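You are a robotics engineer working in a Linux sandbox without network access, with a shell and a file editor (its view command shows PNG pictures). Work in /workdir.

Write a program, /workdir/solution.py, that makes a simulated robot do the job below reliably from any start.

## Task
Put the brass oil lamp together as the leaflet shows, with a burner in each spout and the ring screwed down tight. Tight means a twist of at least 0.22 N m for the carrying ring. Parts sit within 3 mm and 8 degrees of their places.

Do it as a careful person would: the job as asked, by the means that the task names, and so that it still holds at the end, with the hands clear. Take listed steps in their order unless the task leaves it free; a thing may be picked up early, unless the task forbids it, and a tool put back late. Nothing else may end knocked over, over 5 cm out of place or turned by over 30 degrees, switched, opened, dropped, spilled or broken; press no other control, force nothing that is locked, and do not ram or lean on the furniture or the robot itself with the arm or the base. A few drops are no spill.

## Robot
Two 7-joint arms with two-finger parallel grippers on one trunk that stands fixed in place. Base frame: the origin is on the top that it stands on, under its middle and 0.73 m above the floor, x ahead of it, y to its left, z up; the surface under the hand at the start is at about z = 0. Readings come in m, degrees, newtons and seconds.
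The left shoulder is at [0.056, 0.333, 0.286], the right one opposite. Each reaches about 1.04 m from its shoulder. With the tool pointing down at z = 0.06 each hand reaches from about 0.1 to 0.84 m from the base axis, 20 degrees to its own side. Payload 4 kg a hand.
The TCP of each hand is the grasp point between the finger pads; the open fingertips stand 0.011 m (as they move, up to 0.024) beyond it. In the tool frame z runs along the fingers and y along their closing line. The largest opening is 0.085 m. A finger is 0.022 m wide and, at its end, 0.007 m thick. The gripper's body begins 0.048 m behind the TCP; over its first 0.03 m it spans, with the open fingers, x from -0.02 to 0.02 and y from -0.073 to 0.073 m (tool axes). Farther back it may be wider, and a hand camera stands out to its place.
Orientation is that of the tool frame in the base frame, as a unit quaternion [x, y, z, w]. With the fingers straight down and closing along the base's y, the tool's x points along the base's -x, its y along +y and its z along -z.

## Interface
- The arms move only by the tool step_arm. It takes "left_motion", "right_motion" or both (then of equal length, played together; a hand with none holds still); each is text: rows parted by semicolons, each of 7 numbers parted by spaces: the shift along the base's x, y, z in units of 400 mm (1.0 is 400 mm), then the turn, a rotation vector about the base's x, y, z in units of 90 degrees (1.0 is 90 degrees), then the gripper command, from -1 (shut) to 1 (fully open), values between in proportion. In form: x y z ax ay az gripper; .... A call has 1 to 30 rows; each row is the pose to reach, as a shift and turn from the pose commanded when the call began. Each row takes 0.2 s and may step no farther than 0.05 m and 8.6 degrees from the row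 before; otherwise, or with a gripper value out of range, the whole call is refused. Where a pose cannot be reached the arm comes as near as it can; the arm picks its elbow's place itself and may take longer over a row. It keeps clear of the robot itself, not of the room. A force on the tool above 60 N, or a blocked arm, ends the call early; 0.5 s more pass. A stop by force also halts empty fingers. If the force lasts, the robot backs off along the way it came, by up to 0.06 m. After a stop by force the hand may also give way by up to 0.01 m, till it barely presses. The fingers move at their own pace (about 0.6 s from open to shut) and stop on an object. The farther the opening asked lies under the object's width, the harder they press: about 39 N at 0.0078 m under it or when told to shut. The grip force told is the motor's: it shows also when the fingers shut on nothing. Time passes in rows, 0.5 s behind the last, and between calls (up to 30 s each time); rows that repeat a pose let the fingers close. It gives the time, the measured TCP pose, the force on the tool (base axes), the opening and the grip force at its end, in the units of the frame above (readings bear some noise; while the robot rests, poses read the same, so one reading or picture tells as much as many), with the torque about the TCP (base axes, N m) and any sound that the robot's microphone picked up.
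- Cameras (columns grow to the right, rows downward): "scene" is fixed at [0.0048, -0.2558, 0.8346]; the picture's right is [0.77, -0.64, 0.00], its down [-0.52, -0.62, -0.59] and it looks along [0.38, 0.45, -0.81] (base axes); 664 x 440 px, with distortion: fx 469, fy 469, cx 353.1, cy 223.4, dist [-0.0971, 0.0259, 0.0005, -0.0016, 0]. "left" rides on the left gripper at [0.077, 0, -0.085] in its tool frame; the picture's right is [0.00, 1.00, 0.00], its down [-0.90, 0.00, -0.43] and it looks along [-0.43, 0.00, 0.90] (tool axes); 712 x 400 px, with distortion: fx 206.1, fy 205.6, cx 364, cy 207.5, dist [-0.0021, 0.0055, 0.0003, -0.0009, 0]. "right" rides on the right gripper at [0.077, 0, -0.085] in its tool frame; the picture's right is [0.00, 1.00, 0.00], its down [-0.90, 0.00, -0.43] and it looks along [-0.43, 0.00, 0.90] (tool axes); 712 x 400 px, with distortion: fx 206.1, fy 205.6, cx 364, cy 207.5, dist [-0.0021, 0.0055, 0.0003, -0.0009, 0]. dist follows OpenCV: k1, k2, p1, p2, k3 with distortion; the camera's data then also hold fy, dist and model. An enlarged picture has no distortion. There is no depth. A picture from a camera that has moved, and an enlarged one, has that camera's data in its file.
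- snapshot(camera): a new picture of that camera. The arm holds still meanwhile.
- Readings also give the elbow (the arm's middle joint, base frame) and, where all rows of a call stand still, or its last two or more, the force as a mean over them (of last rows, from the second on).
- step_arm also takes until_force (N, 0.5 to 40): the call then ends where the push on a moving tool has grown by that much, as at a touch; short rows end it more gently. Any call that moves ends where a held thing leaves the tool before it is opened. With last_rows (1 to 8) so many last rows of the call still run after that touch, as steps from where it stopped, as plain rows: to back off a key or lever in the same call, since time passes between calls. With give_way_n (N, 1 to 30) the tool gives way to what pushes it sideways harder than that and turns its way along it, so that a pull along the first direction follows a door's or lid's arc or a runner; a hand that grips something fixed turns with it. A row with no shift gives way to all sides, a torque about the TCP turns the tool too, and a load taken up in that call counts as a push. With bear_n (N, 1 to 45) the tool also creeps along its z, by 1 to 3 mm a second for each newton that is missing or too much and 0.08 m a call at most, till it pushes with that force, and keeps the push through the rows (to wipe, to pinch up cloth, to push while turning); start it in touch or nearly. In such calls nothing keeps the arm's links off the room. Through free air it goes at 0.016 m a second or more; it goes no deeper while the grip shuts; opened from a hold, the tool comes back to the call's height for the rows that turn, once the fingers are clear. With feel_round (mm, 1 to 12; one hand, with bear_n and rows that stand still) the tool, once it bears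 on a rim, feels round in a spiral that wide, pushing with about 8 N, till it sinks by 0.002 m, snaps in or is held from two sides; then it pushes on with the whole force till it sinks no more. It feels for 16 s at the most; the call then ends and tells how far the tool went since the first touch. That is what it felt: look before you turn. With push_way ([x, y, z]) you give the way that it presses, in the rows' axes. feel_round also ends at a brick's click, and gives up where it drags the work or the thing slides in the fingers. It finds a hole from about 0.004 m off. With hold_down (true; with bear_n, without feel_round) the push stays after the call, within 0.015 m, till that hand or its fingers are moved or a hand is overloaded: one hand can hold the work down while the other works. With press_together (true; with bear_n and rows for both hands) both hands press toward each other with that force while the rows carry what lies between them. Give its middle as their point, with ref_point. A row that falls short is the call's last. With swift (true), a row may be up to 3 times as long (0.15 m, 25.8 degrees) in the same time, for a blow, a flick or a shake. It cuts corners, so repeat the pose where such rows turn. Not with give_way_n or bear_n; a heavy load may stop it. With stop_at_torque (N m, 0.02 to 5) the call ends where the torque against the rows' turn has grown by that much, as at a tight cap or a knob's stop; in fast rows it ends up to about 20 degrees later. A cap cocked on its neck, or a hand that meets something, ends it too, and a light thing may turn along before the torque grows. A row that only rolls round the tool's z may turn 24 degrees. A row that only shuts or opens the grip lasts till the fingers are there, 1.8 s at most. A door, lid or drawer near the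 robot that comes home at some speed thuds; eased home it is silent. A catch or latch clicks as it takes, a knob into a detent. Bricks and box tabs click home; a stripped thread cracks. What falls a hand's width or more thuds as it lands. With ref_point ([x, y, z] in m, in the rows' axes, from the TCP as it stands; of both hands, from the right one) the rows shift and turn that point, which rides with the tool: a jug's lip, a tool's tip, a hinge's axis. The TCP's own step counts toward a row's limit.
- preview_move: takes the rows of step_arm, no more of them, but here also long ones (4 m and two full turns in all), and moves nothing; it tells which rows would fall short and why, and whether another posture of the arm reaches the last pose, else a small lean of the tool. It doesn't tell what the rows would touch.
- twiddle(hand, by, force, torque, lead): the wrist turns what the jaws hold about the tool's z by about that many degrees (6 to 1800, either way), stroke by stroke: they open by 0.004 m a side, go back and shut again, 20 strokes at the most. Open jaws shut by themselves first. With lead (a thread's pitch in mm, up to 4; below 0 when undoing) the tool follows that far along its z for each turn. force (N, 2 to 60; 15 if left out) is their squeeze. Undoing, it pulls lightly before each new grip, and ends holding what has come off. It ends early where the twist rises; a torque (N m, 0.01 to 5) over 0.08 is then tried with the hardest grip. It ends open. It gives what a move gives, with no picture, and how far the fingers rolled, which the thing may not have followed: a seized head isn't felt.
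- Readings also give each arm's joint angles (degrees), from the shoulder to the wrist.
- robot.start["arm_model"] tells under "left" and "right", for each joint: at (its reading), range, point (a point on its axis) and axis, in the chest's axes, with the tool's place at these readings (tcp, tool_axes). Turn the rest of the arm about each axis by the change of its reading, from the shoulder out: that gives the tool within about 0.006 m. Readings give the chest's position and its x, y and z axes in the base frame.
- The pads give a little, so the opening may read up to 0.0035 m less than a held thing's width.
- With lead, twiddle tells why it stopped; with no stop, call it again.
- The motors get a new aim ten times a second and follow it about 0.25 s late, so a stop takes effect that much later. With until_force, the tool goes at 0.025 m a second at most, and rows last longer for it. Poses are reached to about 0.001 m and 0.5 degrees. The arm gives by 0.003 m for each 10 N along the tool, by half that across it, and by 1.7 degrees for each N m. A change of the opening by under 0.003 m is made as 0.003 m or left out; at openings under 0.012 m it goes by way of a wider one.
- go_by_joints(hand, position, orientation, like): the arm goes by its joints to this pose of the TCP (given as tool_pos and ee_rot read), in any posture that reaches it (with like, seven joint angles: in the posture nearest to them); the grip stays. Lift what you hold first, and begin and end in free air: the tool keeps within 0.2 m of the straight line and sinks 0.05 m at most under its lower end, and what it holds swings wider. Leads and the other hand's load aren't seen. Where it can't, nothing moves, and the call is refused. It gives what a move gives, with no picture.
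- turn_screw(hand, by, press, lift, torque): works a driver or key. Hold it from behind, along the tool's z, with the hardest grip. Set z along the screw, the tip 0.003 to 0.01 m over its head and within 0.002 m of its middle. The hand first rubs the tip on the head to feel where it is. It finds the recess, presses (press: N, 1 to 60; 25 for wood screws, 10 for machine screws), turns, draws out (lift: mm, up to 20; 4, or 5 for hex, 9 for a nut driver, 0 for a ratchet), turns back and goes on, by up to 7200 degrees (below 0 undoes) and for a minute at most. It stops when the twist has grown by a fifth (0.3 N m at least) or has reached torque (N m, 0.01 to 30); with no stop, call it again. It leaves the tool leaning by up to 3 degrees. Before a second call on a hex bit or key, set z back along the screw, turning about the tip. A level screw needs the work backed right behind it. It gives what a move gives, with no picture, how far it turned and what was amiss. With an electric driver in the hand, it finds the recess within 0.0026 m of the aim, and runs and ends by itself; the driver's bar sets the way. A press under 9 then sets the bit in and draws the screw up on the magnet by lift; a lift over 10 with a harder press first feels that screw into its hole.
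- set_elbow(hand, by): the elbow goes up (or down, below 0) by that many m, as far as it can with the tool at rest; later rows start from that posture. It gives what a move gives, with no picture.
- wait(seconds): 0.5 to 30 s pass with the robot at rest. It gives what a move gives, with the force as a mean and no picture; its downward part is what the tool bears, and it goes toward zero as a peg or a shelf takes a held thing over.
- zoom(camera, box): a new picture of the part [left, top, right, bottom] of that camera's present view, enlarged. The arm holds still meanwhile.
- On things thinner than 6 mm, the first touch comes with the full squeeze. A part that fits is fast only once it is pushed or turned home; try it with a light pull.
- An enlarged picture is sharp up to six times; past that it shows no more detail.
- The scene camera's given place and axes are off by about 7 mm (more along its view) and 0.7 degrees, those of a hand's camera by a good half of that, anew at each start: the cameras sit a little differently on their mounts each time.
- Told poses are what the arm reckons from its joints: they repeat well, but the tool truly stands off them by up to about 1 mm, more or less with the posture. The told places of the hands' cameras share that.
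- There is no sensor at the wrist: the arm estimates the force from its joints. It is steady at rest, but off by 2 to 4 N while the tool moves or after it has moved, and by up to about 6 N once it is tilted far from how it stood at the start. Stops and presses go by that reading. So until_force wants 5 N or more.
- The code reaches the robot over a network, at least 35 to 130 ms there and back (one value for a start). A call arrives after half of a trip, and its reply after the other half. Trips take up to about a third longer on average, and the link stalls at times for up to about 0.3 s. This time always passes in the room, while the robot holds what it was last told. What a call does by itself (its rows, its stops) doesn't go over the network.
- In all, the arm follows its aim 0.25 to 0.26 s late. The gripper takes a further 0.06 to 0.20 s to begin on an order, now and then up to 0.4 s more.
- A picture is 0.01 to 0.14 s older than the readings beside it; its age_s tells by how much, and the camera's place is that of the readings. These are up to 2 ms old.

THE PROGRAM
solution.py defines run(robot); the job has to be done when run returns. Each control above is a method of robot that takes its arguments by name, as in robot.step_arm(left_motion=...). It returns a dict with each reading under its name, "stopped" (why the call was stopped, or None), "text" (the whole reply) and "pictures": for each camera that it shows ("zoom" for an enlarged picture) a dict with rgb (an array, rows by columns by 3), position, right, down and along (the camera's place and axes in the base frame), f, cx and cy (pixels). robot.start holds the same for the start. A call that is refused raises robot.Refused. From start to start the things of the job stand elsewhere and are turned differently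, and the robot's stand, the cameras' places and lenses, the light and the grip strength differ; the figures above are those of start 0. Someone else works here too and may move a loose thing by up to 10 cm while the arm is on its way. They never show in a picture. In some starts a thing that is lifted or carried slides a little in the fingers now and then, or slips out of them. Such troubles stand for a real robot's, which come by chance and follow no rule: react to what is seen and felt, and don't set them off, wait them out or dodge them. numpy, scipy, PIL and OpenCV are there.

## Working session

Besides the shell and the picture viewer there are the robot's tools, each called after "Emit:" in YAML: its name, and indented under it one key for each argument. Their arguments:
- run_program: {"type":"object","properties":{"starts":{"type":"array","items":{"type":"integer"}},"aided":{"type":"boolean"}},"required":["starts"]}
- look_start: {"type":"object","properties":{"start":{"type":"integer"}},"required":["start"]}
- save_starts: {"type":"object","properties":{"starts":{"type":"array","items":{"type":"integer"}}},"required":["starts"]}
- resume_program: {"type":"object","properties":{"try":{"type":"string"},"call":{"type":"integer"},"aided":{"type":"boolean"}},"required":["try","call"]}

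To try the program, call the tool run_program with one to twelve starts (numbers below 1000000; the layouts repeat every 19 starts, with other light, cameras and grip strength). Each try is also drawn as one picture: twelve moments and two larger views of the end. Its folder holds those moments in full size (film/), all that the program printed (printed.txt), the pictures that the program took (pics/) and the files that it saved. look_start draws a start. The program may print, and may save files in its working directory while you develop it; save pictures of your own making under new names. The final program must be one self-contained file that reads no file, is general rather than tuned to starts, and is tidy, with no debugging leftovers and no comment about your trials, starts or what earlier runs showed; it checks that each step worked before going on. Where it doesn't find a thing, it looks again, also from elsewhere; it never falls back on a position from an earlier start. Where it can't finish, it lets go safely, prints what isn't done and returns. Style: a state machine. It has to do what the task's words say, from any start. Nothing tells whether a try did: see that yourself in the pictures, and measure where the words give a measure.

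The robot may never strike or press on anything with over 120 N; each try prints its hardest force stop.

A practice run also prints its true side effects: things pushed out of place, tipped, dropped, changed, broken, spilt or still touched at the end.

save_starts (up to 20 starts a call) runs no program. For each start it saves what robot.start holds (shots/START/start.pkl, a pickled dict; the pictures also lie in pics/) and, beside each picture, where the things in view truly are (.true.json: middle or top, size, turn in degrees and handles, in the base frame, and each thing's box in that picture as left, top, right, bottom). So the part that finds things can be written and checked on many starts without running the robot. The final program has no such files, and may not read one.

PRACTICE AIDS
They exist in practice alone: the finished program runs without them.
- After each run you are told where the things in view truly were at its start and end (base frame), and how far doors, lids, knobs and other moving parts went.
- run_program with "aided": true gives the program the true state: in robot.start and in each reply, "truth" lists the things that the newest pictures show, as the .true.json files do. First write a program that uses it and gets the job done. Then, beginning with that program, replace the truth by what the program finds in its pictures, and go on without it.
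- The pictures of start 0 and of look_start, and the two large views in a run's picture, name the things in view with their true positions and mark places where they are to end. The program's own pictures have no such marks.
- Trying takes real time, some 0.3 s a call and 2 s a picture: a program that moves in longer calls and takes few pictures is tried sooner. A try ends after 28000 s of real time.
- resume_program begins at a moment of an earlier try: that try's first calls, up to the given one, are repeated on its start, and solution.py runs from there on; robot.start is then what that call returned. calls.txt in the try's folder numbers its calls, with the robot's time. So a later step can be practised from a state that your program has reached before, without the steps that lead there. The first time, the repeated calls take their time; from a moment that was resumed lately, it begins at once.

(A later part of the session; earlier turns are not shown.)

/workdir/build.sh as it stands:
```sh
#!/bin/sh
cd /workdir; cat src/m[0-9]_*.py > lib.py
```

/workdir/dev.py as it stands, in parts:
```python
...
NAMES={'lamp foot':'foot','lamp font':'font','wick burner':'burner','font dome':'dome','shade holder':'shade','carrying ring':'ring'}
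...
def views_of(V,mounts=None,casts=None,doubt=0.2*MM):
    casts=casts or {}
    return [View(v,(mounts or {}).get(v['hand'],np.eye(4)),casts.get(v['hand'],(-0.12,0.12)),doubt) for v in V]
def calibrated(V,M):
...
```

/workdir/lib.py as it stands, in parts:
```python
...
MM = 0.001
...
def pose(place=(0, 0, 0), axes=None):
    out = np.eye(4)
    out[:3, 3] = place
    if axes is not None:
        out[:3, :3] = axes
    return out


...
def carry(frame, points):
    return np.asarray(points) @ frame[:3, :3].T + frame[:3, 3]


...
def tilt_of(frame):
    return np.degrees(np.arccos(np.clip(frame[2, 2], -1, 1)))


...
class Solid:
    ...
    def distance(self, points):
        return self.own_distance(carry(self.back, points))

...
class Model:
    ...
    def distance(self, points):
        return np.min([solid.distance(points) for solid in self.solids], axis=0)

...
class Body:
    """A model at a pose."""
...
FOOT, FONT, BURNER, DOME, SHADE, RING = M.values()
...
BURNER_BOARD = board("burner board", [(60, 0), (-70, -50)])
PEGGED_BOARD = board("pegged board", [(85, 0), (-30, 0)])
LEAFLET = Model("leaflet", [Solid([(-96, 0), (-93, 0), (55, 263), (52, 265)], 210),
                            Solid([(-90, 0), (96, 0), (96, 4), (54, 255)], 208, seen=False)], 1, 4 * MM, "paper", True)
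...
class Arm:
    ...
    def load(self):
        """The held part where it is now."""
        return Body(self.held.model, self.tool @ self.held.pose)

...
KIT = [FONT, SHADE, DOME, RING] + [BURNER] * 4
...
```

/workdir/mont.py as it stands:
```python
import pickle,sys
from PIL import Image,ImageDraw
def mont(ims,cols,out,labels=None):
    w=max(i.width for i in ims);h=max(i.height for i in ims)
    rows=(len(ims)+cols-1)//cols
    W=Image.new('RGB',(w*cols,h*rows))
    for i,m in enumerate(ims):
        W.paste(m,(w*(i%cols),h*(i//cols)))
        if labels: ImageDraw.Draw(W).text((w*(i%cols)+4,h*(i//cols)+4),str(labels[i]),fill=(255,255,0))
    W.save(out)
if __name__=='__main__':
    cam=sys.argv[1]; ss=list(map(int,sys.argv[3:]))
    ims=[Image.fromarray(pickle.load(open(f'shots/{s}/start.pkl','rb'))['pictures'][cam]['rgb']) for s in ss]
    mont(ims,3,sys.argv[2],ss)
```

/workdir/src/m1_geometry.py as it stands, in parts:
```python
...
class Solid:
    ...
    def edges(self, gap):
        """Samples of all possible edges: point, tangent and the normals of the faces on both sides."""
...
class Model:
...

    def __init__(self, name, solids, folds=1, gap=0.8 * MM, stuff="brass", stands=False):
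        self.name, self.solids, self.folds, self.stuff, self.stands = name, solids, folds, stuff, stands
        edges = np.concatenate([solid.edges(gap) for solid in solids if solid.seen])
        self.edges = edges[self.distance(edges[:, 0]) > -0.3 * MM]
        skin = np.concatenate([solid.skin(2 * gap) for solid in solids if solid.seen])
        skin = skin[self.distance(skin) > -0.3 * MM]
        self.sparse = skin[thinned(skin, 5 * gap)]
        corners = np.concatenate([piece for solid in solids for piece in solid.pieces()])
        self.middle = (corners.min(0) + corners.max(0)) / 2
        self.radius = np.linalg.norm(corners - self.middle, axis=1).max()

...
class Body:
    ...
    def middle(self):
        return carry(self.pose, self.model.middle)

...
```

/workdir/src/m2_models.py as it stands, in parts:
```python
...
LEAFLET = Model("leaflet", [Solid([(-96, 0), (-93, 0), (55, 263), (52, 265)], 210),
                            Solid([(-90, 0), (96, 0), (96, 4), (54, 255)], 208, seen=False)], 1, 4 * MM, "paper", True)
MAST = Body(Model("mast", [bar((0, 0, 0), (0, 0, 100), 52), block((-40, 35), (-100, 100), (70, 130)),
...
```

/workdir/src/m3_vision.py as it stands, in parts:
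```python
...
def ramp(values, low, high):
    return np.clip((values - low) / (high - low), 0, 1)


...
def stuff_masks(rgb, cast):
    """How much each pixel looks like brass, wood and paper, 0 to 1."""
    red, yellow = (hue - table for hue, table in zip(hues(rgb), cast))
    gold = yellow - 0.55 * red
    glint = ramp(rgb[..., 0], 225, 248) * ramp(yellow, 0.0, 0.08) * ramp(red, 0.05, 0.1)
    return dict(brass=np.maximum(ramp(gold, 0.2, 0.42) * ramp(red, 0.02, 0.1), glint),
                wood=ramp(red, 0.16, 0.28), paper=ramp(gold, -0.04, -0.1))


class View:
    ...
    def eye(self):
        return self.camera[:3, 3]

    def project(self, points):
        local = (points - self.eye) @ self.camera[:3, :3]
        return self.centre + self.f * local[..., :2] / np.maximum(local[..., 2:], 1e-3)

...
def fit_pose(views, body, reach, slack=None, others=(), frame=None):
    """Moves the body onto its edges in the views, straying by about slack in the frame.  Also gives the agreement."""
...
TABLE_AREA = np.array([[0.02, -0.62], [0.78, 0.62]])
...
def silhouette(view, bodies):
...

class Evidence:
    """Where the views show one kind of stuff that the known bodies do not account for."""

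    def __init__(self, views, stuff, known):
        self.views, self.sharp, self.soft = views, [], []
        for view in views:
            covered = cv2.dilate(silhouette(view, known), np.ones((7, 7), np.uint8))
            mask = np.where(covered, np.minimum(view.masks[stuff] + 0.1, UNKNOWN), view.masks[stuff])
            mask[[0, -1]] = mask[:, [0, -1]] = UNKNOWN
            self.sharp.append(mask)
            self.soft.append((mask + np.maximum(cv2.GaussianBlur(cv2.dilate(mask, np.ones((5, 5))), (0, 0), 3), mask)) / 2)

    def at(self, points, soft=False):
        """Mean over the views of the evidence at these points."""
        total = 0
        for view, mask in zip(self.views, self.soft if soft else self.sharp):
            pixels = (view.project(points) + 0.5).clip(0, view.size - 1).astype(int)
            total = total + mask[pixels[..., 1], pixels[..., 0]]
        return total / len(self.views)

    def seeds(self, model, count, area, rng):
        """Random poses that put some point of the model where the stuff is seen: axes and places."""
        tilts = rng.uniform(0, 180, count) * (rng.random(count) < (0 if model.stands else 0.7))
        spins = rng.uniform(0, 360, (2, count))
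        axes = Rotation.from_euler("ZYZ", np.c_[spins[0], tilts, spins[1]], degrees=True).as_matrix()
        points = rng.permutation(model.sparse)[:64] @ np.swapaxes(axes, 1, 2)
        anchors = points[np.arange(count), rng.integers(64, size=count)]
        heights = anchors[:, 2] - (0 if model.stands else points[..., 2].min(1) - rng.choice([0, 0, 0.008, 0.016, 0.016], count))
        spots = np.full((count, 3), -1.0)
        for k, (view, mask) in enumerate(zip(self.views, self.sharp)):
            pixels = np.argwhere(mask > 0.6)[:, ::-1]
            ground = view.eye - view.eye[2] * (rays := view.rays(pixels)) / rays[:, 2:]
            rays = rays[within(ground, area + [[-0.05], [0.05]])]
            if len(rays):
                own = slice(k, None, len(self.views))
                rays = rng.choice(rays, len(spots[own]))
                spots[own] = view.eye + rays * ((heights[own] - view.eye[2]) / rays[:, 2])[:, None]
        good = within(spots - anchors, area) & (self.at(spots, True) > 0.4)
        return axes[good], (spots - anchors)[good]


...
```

View /tmp/a.png

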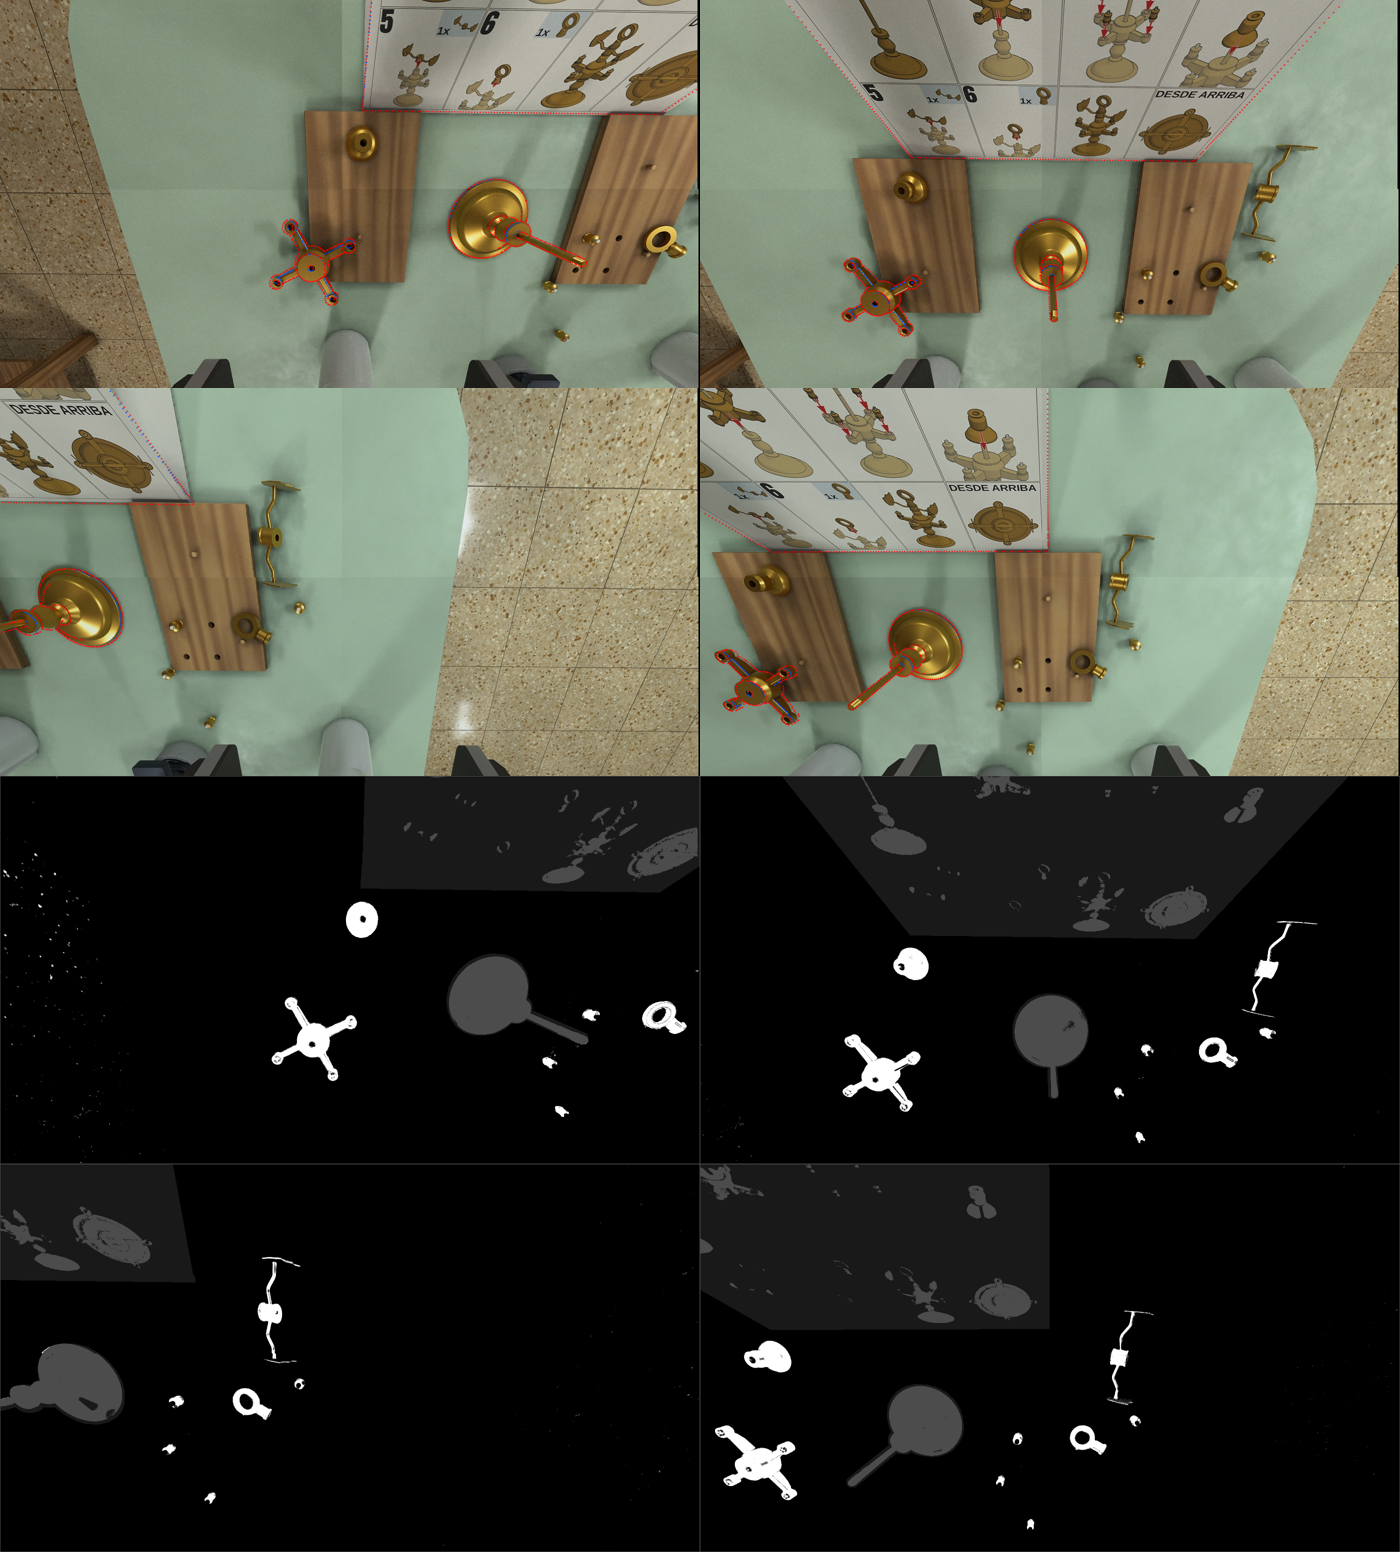

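```bash
cd /workdir; python3 - <<'E'
s=open('src/m3_vision.py').read()
a=s.index("class Evidence:")
s=s[:a]+'''class Evidence:
    """For each view, how far every pixel lies from stuff that the known bodies do not account for."""

    def __init__(self, views, stuff, known):
        self.views, self.gaps = views, []
        for view in views:
            covered = cv2.dilate(silhouette(view, known), np.ones((7, 7), np.uint8)) > 0
            seen = view.masks[stuff] > 0.4
            gaps = cv2.distanceTransform((~seen | covered).astype(np.uint8), cv2.DIST_L2, 3) * view.eye[2] / view.f
            gaps[covered & seen] = gaps[[0, -1]] = gaps[:, [0, -1]] = -1
            self.gaps.append(gaps.astype(np.float32))

    def at(self, points, tolerance):
        """How well the views bear out stuff at these points, 0 to 1.  It takes two views to be sure."""
        total = count = 0
        for view, gaps in zip(self.views, self.gaps):
            pixels = (view.project(points) + 0.5).clip(0, view.size - 1).astype(np.int32)
            gap = gaps[pixels[..., 1], pixels[..., 0]]
            total, count = total + (gap >= 0) / (1 + np.square(gap / tolerance)), count + (gap >= 0)
        return (total + 0.3 * np.maximum(2 - count, 0)) / np.maximum(count, 2)

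    def seeds(self, model, count, area, rng):
        """Random resting poses that put some point of the model where the stuff is seen: axes and places."""
        tilts = rng.uniform(0, 180, count) * (rng.random(count) < (0 if model.stands else 0.8))
        spins = rng.uniform(0, 360, (2, count))
        axes = Rotation.from_euler("ZYZ", np.c_[spins[0], tilts, spins[1]], degrees=True).as_matrix()
        points = rng.permutation(model.sparse)[:64] @ np.swapaxes(axes, 1, 2)
        anchors = points[np.arange(count), rng.integers(64, size=count)]
        lifts = 0 if model.stands else rng.choice([0, 0.008, 0.016], count) - points[..., 2].min(1)
        heights, spots = anchors[:, 2] + lifts, np.full((count, 3), -1.0)
        for k, (view, gaps) in enumerate(zip(self.views, self.gaps)):
            rays = view.rays(np.argwhere(gaps == 0)[:, ::-1])
            rays = rays[within(view.eye - view.eye[2] * rays / rays[:, 2:], area + [[-0.05], [0.05]])]
            if len(rays):
                own = slice(k, None, len(self.views))
                rays = rng.choice(rays, len(spots[own]))
                spots[own] = view.eye + rays * ((heights[own] - view.eye[2]) / rays[:, 2])[:, None]
        good = within(spots - anchors, area) & (self.at(spots, 4 * MM) > 0.7)
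        return axes[good], (spots - anchors)[good]


def within(points, area):
    return ((points[..., :2] > area[0]) & (points[..., :2] < area[1])).all(-1)


def varied_best(scores, kinds, penalty):
    """Order of falling score, where each further one of a kind counts for less."""
    order = np.argsort(-scores)
    kinds = np.unique(kinds[order], axis=0, return_inverse=True)[1].ravel()
    by_kind = np.argsort(kinds, kind="stable")
    ranks = np.empty(len(order))
    ranks[by_kind] = np.arange(len(order)) - np.searchsorted(kinds[by_kind], kinds[by_kind])
    return order[np.argsort(penalty * np.log1p(ranks) - scores[order])]


def likely_poses(evidence, model, area, rng):
    """Poses that lie best within the evidence, by random search."""
    axes, places = evidence.seeds(model, 30000, area, rng)
    if not len(axes):
        return []
    samples = rng.permutation(model.sparse)[:100]
    free = np.array([1, 1, 0, 0, 0, 1]) if model.stands else np.ones(6)

    def scored(axes, places, count, tolerance):
        points = samples[:count] @ np.swapaxes(axes, -1, -2) + places[..., None, :]
        return evidence.at(points, tolerance).mean(-1) + 20 * np.minimum(points[..., 2].min(-1) + 3 * MM, 0)

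    scores = scored(axes, places, 24, 0.15 * model.radius)
    for keep, spread in zip(np.geomspace(500, 50, 12).astype(int), np.geomspace(0.15, 0.03, 12)):
        kinds = np.c_[(places + axes @ model.middle)[:, :2] / 0.05, axes[:, :, 2] * 1.2].round()
        order = varied_best(scores, kinds, 0.04)[:keep]
        axes, places = axes[order], places[order]
        steps = rng.normal(size=(len(axes), 10, 6)) * free * spread * np.repeat([0.7 * model.radius, 1.3], 3)
        steps[:, 0] = 0
        turned = Rotation.from_rotvec(steps[..., 3:].reshape(-1, 3)).as_matrix().reshape(-1, 10, 3, 3) @ axes[:, None]
        moved = places[:, None] + steps[..., :3] + (axes[:, None] - turned) @ model.middle
        scores = scored(turned, moved, 40 if keep > 150 else 100, max(spread * model.radius, 1.5 * MM))
        best = np.arange(len(axes)), scores.argmax(1)
        axes, places, scores = turned[best], moved[best], scores[best]
    return [Body(model, pose(places[k], axes[k])) for k in np.argsort(-scores)]


def misfit(body, other):
    """How far, at most, the one body's surface lies from the other's."""
    return other.distance(carry(body.pose, body.model.sparse)).max()


def find(model, views, known, rng, area=TABLE_AREA):
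    """The best match for one more thing of this model in the views, or None."""
    evidence = Evidence(views, model.stuff, known)
    fits, tried = [], []
    for guess in likely_poses(evidence, model, area, rng):
        if len(fits) == 14 or any(agrees > 0.82 for _, agrees in fits):
            break
        if all(misfit(guess, other) > 0.12 * model.radius for other in tried):
            body, agrees = fit_pose(views, guess, 0.02 * model.radius ** 0.5, others=known)
            cover = evidence.at(carry(body.pose, model.sparse), 2 * MM).mean()
            if DEBUG: print('   ', model.name, body.middle * 1e3, '%.0f' % tilt_of(body.pose), '%.2f %.2f' % (agrees, cover))
            tried += [guess, body]
            fits.append((body, agrees * ramp(cover, 0.3, 0.45)))
    body, agrees = max(fits, key=lambda fit: fit[1], default=(None, 0))
    return body if agrees > 0.5 else None


DEBUG = False
'''
open('src/m3_vision.py','w').write(s)
E
./build.sh; cat > tsearch.py <<'E'
from dev import *
import lib,time,sys
lib.DEBUG='-v' in sys.argv
ALL=dict(NAMES,**{'lamp leaflet':'leaflet','burner board':'board','pegged board':'board'})
for r in [a for a in sys.argv[1:] if a[0]!='-']:
    V=load(r);mounts,casts=calibrated(V,M);T=pickle.load(open('shots/%d/start.pkl'%(int(r.split('start')[1])%19),'rb'))
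    tr={}
    for v in V[::-1]:
        for t in v['truth'] or []: tr[(t['name'],round(t['centre'][0]*50),round(t['centre'][1]*50))]=t
    vs=views_of([v for v in V if v['name']=='pano'][:4],mounts,casts,1.2*MM);known=[];rng=np.random.default_rng(0);t0=time.time();print(r,end=': ')
    for m in [FOOT,LEAFLET,BURNER_BOARD,PEGGED_BOARD]+KIT:
        b=find(m,vs,[k for k in known if k.model.stuff!='wood' or m.stuff=='wood'],rng)
        if b is None: print(m.name,'NONE',end='; ');continue
        known.append(b);c=[t for t in tr.values() if ALL.get(t['name'],'?') in m.name]
        t=min(c,key=lambda t:np.linalg.norm(t['centre']-b.middle));e=np.linalg.norm(t['centre']-b.middle)*1e3;d=abs(t['tilt']-tilt_of(b.pose))
        print(m.name[:6],'%.0f/%.0f%s'%(e,d,'!!' if e>6 or d>10 else ''),end='; ')
    print('%.0fs'%(time.time()-t0))
E
python3 tsearch.py 016_start3 016_start4 > /tmp/o1 & python3 tsearch.py 016_start12 016_start16 015_start10; wait; cat /tmp/o1
```

```text
016_start12: foot 1/0; leaflet NONE; burner 2/0; pegged 1/0; font 4/1; shade  1/6; dome 5/1; ring 1/0; burner 217/57!!; burner 201/118!!; burner 2/2; burner 2/3; 25s
016_start16: foot 2/0; leaflet NONE; burner 3/0; pegged 495/0!!; font 1/0; shade  5/0; dome 3/1; ring 4/0; burner 160/119!!; burner 166/125!!; burner 3/1; burner 3/2; 20s
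015_start10: foot 1/0; leaflet NONE; burner 497/0!!; pegged 1/0; font 1/1; shade  3/1; dome 1/1; ring 228/70!!; burner 241/5!!; burner 2/2; burner 3/2; burner 103/44!!; 29s
016_start3: foot 2/0; leaflet NONE; burner 2/0; pegged 2/0; font 3/1; shade  1/1; dome 7/0!!; ring 3/1; burner 150/85!!; burner 169/53!!; burner 5/81!!; burner 5/67!!; 22s
016_start4: foot 1/0; leaflet NONE; burner 2/0; pegged 2/0; font 4/1; shade  4/6; dome 6/1; ring 2/0; burner 211/5!!; burner 197/152!!; burner 4/2; burner 3/1; 16s
```

```bash
cd /workdir; python3 - <<'E'
s=open('src/m3_vision.py').read()
s=s.replace("wood=ramp(red, 0.16, 0.28)","wood=ramp(red, 0.25, 0.35)")
s=s.replace("""        return evidence.at(points, tolerance).mean(-1) + 20""","""        scores = evidence.at(points, tolerance).mean(-1)
        if model.beside is not None:
            scores -= 0.5 * evidence.at(model.beside @ np.swapaxes(axes, -1, -2) + places[..., None, :], 2 * MM).mean(-1)
        return scores + 20""")
a=s.index("def find(")
s=s[:a]+'''def around(body, reach):
    return body.middle[:2] + [[-reach], [reach]]


def best_match(model, evidence, known, rng, area):
    fits, tried = [(None, 0)], []
    for guess in likely_poses(evidence, model, area, rng):
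        if len(fits) > 10 or fits[-1][1] > 0.82:
            break
        if all(misfit(guess, other) > 0.12 * model.radius for other in tried):
            body, agrees = fit_pose(evidence.views, guess, 0.02 * model.radius ** 0.5, others=known)
            cover = evidence.at(carry(body.pose, model.sparse), 2 * MM).mean()
            if DEBUG: print('   ', model.name, body.middle * 1e3, '%.0f' % tilt_of(body.pose), '%.2f %.2f' % (agrees, cover))
            tried += [guess, body]
            fits.append((body, agrees * ramp(cover, 0.3, 0.45)))
    return max(fits, key=lambda fit: fit[1])


def find(model, views, known, rng, area=TABLE_AREA):
    """The best match for one more thing of this model in the views, or None."""
    evidence = Evidence(views, model.stuff, known)
    fits = [best_match(model, evidence, known, rng, area)]
    if 0 < fits[0][1] < 0.8:
        fits.append(best_match(model, evidence, known, rng, around(fits[0][0], 0.5 * model.radius + 0.015)))
    body, agrees = max(fits, key=lambda fit: fit[1])
    return body if agrees > 0.5 else None


DEBUG = False
'''
open('src/m3_vision.py','w').write(s)
s=open('src/m1_geometry.py').read()
s=s.replace('stuff="brass", stands=False):','stuff="brass", stands=False, beside=None):').replace("        edges = np.concatenate([solid.edges(gap)","        self.beside = beside\n        edges = np.concatenate([solid.edges(gap)")
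open('src/m1_geometry.py','w').write(s)
s=open('src/m2_models.py').read()
s=s.replace('''4 * MM, "paper", True)''','''4 * MM, "paper", True,
                beside=np.array([(-110, y, 0) for y in range(-210, 211, 35)]
                                + [(-96 + 0.56 * z, y, z) for y in (-228, 228) for z in range(0, 160, 30)]) * MM)''')
open('src/m2_models.py','w').write(s)
E
./build.sh; export OMP_NUM_THREADS=1; python3 tsearch.py 016_start3 016_start4 > /tmp/o1 & python3 tsearch.py 016_start12 016_start16 015_start10; wait; cat /tmp/o1
```

```text
016_start12: foot 1/0; leafle 4/0; burner 1/0; pegged 2/0; font 4/1; shade  1/7; dome 5/1; ring 1/0; burner 2/1; burner 2/3; burner 2/72!!; burner 1/1; 29s
016_start16: foot 2/0; leafle 3/0; burner 1/0; pegged 2/0; font 1/0; shade  5/0; dome 3/1; ring 4/0; burner 5/3; burner 3/3; burner 4/2; burner 4/1; 21s
015_start10: foot 1/0; leafle 3/0; burner 1/0; pegged 2/0; font 1/1; shade  3/1; dome 2/1; ring 1/1; burner 2/2; burner 2/1; burner 3/1; burner 3/2; 30s
016_start3: foot 2/0; leafle 3/0; burner 2/0; pegged 2/0; font 3/1; shade  1/1; dome 7/0!!; ring 3/1; burner 5/81!!; burner 4/66!!; burner 5/1; burner 5/3; 24s
016_start4: foot 1/0; leafle 3/0; burner 2/0; pegged 2/0; font 4/1; shade  4/9; dome 5/1; ring 2/0; burner 4/2; burner 3/1; burner 3/2; burner 4/5; 17s
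```

```bash
cd /workdir && wc -l src/*.py && cat src/m1_geometry.py
```

```text
   23 src/e1.py
   27 src/e2.py
   14 src/e3.py
   35 src/e4.py
   18 src/e5.py
   29 src/e6.py
   36 src/e7.py
   25 src/e8.py
  101 src/exp_base.py
  273 src/m1_geometry.py
   58 src/m2_models.py
  344 src/m3_vision.py
  325 src/m4_arms.py
   77 src/m5_cell.py
   21 src/m9_dev.py
 1406 total
"""Assembles the brass oil lamp: font, four burners, dome, shade holder, carrying ring.

Every part has a small solid model.  The models are matched to enlarged pictures of the hand
cameras to find the parts, and they serve to plan grips and paths that touch nothing else.
The job itself is the state machine at the end of this file.
"""
from dataclasses import dataclass

import cv2
import numpy as np
from scipy import ndimage
from scipy.spatial.transform import Rotation

MM = 0.001
UP = np.array([0.0, 0.0, 1.0])
HANDS = ("left", "right")


# ---------------------------------------------------------------- poses

def pose(place=(0, 0, 0), axes=None):
    out = np.eye(4)
    out[:3, 3] = place
    if axes is not None:
        out[:3, :3] = axes
    return out


def turn(axis, degrees):
    """Pose that turns about 'x', 'y' or 'z'."""
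    return pose(axes=Rotation.from_euler(axis, degrees, degrees=True).as_matrix())


def twist(step):
    """Pose of a small step: three shifts, then a rotation vector."""
    return pose(step[:3], Rotation.from_rotvec(step[3:]).as_matrix())


def step_of(frame):
    return np.r_[frame[:3, 3], Rotation.from_matrix(frame[:3, :3]).as_rotvec()]


def inverse(frame):
    return pose(-frame[:3, :3].T @ frame[:3, 3], frame[:3, :3].T)


def carry(frame, points):
    return np.asarray(points) @ frame[:3, :3].T + frame[:3, 3]


def shifted(frame, by):
    return pose(frame[:3, 3] + by, frame[:3, :3])


def unit(vectors):
    return vectors / np.maximum(np.linalg.norm(vectors, axis=-1, keepdims=True), 1e-12)


def apart(a, b):
    """Distance in m and angle in degrees between two poses."""
    angle = Rotation.from_matrix(a[:3, :3] @ b[:3, :3].T).magnitude()
    return np.linalg.norm(a[:3, 3] - b[:3, 3]), np.degrees(angle)


def tilt_of(frame):
    return np.degrees(np.arccos(np.clip(frame[2, 2], -1, 1)))


def yaw_of(frame):
    return np.degrees(np.arctan2(frame[1, 0], frame[0, 0]))


def least_turn(a, b):
    """Rotation matrix that takes direction a to direction b the shortest way."""
    return Rotation.align_vectors([b], [a])[0].as_matrix()


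def adjoint(frame):
    """Takes a small step given in the frame to the same step in its parent frame."""
    axes = frame[:3, :3]
    return np.block([[axes, np.cross(frame[:3, 3], axes.T).T], [np.zeros((3, 3)), axes]])


# ---------------------------------------------------------------- solids

class Solid:
    """A flat outline (mm, anticlockwise), spun about z or, with half, drawn out along y."""

    def __init__(self, outline, half=None, frame=None, seen=True):
        self.outline = np.array(outline, float) * MM
        self.half = None if half is None else half * MM
        self.frame = np.eye(4) if frame is None else frame
        self.back = inverse(self.frame)
        self.seen = seen
        low, high = self.outline.min(0), self.outline.max(0)
        if half is None:
            self.box = np.array([[-high[0], -high[0], low[1]], [high[0], high[0], high[1]]])
        else:
            self.box = np.array([[low[0], -self.half, low[1]], [high[0], self.half, high[1]]])
        self.cell = max(0.15 * MM, np.sqrt(np.prod(high - low) / 3e5))
        self.corner = low - 2 * self.cell
        self.table = self._tabulate(np.ceil((high - low) / self.cell).astype(int) + 5)

    def _sides(self):
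        sides = zip(self.outline, np.roll(self.outline, -1, 0))
        return [(a, b) for a, b in sides if self.half is not None or a[0] > 0 or b[0] > 0]

    def _tabulate(self, shape):
        grid = self.corner + np.moveaxis(np.indices(shape), 0, -1) * self.cell
        if self.half is None:
            grid[..., 0] = np.abs(grid[..., 0])
        nearest, inside = np.full(shape, np.inf), np.zeros(shape, bool)
        for a, b in self._sides():
            along = np.clip((grid - a) @ (b - a) / ((b - a) @ (b - a)), 0, 1)
            nearest = np.minimum(nearest, np.linalg.norm(grid - a - along[..., None] * (b - a), axis=-1))
            if a[1] != b[1]:
                crossing = a[0] + (grid[..., 1] - a[1]) * (b[0] - a[0]) / (b[1] - a[1])
                inside ^= ((a[1] > grid[..., 1]) != (b[1] > grid[..., 1])) & (grid[..., 0] < crossing)
        return np.where(inside, -nearest, nearest)

    def own_distance(self, points):
        """Signed distance of points given in the solid's own frame."""
        x, y, z = points[..., 0], points[..., 1], points[..., 2]
        u = ((np.hypot(x, y) if self.half is None else x) - self.corner[0]) / self.cell
        v = (z - self.corner[1]) / self.cell
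        i = np.clip(u, 0, self.table.shape[0] - 1)
        j = np.clip(v, 0, self.table.shape[1] - 1)
        flat = self.table[(i + 0.5).astype(int), (j + 0.5).astype(int)]
        flat = np.where(flat > 0, np.hypot(flat, np.hypot(u - i, v - j) * self.cell), flat)
        if self.half is None:
            return flat
        side = np.abs(y) - self.half
        return np.where((flat > 0) & (side > 0), np.hypot(flat, side), np.maximum(flat, side))

    def distance(self, points):
        return self.own_distance(carry(self.back, points))

    def hides(self, points, eye):
        """Which points lie inside or, seen from the eye, behind this solid."""
        points, eye = carry(self.back, points), carry(self.back, eye)
        rays = eye - points
        rays[rays == 0] = 1e-12
        cuts = (self.box[:, None] - points) / rays
        first, last = np.maximum(cuts.min(0).max(1), 0), np.minimum(cuts.max(0).min(1), 1)
        near = np.flatnonzero(first < last)
        steps = first[near, None] + (last - first)[near, None] * np.linspace(0, 1, 32) ** 1.5
        hidden = np.zeros(len(points), bool)
        walked = points[near, None] + steps[..., None] * rays[near, None]
        hidden[near] = (self.own_distance(walked) < -0.25 * MM).any(1)
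        return hidden

    def pieces(self):
        """Sets of points whose convex hulls make up the solid."""
        if self.half is not None:
            return [carry(self.frame, [(x, y, z) for x, z in self.outline for y in (-self.half, self.half)])]
        angles = np.linspace(0, 2 * np.pi, 24, endpoint=False)
        return [carry(self.frame, [(r * np.cos(a), r * np.sin(a), z) for r, z in side for a in angles])
                for side in self._sides()]

    def skin(self, gap):
        """Points all over the surface."""
        points = self.edges(gap)[:, 0]
        if self.half is None:
            return points
        lines = [np.linspace(low, high, int((high - low) / gap) + 2) for low, high in self.box.T]
        grid = np.stack(np.meshgrid(*lines), -1).reshape(-1, 3)
        depth = self.own_distance(grid)
        return np.concatenate([points, carry(self.frame, grid[(depth <= 0.1 * MM) & (depth > -gap / 2)])])

    def edges(self, gap):
        """Samples of all possible edges: point, tangent and the normals of the faces on both sides."""
        ends = np.roll(self.outline, -1, 0)
        normals = unit((ends - self.outline)[:, ::-1] * [1, -1])
        found = []
        for a, b, before, normal in zip(self.outline, ends, np.roll(normals, 1, 0), normals):
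            count = max(1, round(np.linalg.norm(b - a) / gap))
            line = a + (np.arange(count)[:, None] + 0.5) / count * (b - a)
            make = self._spun_edges if self.half is None else self._drawn_edges
            found += make(a, line, unit(b - a), before, normal, gap)
        found = np.concatenate([np.stack(np.broadcast_arrays(*f), -2).reshape(-1, 4, 3) for f in found])
        found = found @ self.frame[:3, :3].T
        found[:, 0] += self.frame[:3, 3]
        return found

    @staticmethod
    def _spun_edges(corner, line, way, before, normal, gap):
        if line[:, 0].max() == 0:
            return []
        count = max(24, round(2 * np.pi * max(corner[0], line[-1, 0]) / gap))
        angles, half = np.arange(count) * 2 * np.pi / count, np.pi / count

        def spin(flat, at):
            r, z = np.moveaxis(np.asarray(flat), -1, 0)[..., None]
            return np.stack(np.broadcast_arrays(r * np.cos(at), r * np.sin(at), z), -1)

        found = [(spin(line, angles), spin(way, angles), spin(normal, angles - half), spin(normal, angles + half))]
        if corner[0] > 0:
            found.append((spin(corner, angles), spin((1, 0), angles + np.pi / 2),
                          spin(before, angles), spin(normal, angles)))
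        return found

    def _drawn_edges(self, corner, line, way, before, normal, gap):
        across = np.array([0.0, 1.0, 0.0])
        count = max(1, round(2 * self.half / gap))
        depths = ((np.arange(count)[:, None] + 0.5) / count * 2 - 1) * self.half
        corner, line, way, before, normal = (np.insert(f, 1, 0, axis=-1) for f in (corner, line, way, before, normal))
        return [(corner + depths * across, across, before, normal)] + [
            (line + side * self.half * across, way, normal, side * across) for side in (-1, 1)]


def block(x, y, z, frame=None, seen=True):
    """Box between the given bounds (mm)."""
    middle = pose((0, (y[0] + y[1]) / 2 * MM, 0))
    return Solid([(x[0], z[0]), (x[1], z[0]), (x[1], z[1]), (x[0], z[1])], abs(y[1] - y[0]) / 2,
                 middle if frame is None else frame @ middle, seen)


def bar(start, end, radius, frame=None, seen=True):
    """Round bar between two points (mm)."""
    way = np.subtract(end, start, dtype=float)
    length = np.linalg.norm(way)
    own = pose(np.multiply(start, MM), least_turn(UP, way))
    return Solid([(0, 0), (radius, 0), (radius, length), (0, length)], None,
                 own if frame is None else frame @ own, seen)


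class Model:
    """A rigid thing made of solids.  folds: how often it repeats about its z (0: it is round)."""

    def __init__(self, name, solids, folds=1, gap=0.8 * MM, stuff="brass", stands=False, beside=None):
        self.name, self.solids, self.folds, self.stuff, self.stands = name, solids, folds, stuff, stands
        self.beside = beside
        edges = np.concatenate([solid.edges(gap) for solid in solids if solid.seen])
        self.edges = edges[self.distance(edges[:, 0]) > -0.3 * MM]
        skin = np.concatenate([solid.skin(2 * gap) for solid in solids if solid.seen])
        skin = skin[self.distance(skin) > -0.3 * MM]
        self.sparse = skin[thinned(skin, 5 * gap)]
        corners = np.concatenate([piece for solid in solids for piece in solid.pieces()])
        self.middle = (corners.min(0) + corners.max(0)) / 2
        self.radius = np.linalg.norm(corners - self.middle, axis=1).max()

    def distance(self, points):
        return np.min([solid.distance(points) for solid in self.solids], axis=0)

    def hides(self, points, eye):
        return np.any([solid.hides(points, eye) for solid in self.solids], axis=0)


def thinned(points, cell):
    """Indices of one point for each cell of a grid."""
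    return np.unique(np.floor(points / cell).astype(int), axis=0, return_index=True)[1]


@dataclass(eq=False)
class Body:
    """A model at a pose."""
    model: Model
    pose: np.ndarray

    @property
    def middle(self):
        return carry(self.pose, self.model.middle)

    @property
    def lowest(self):
        return carry(self.pose, self.model.sparse)[:, 2].min()

    def distance(self, points):
        return self.model.distance(carry(inverse(self.pose), points))

    def hides(self, points, eye):
        back = inverse(self.pose)
        return self.model.hides(carry(back, points), carry(back, eye))
```

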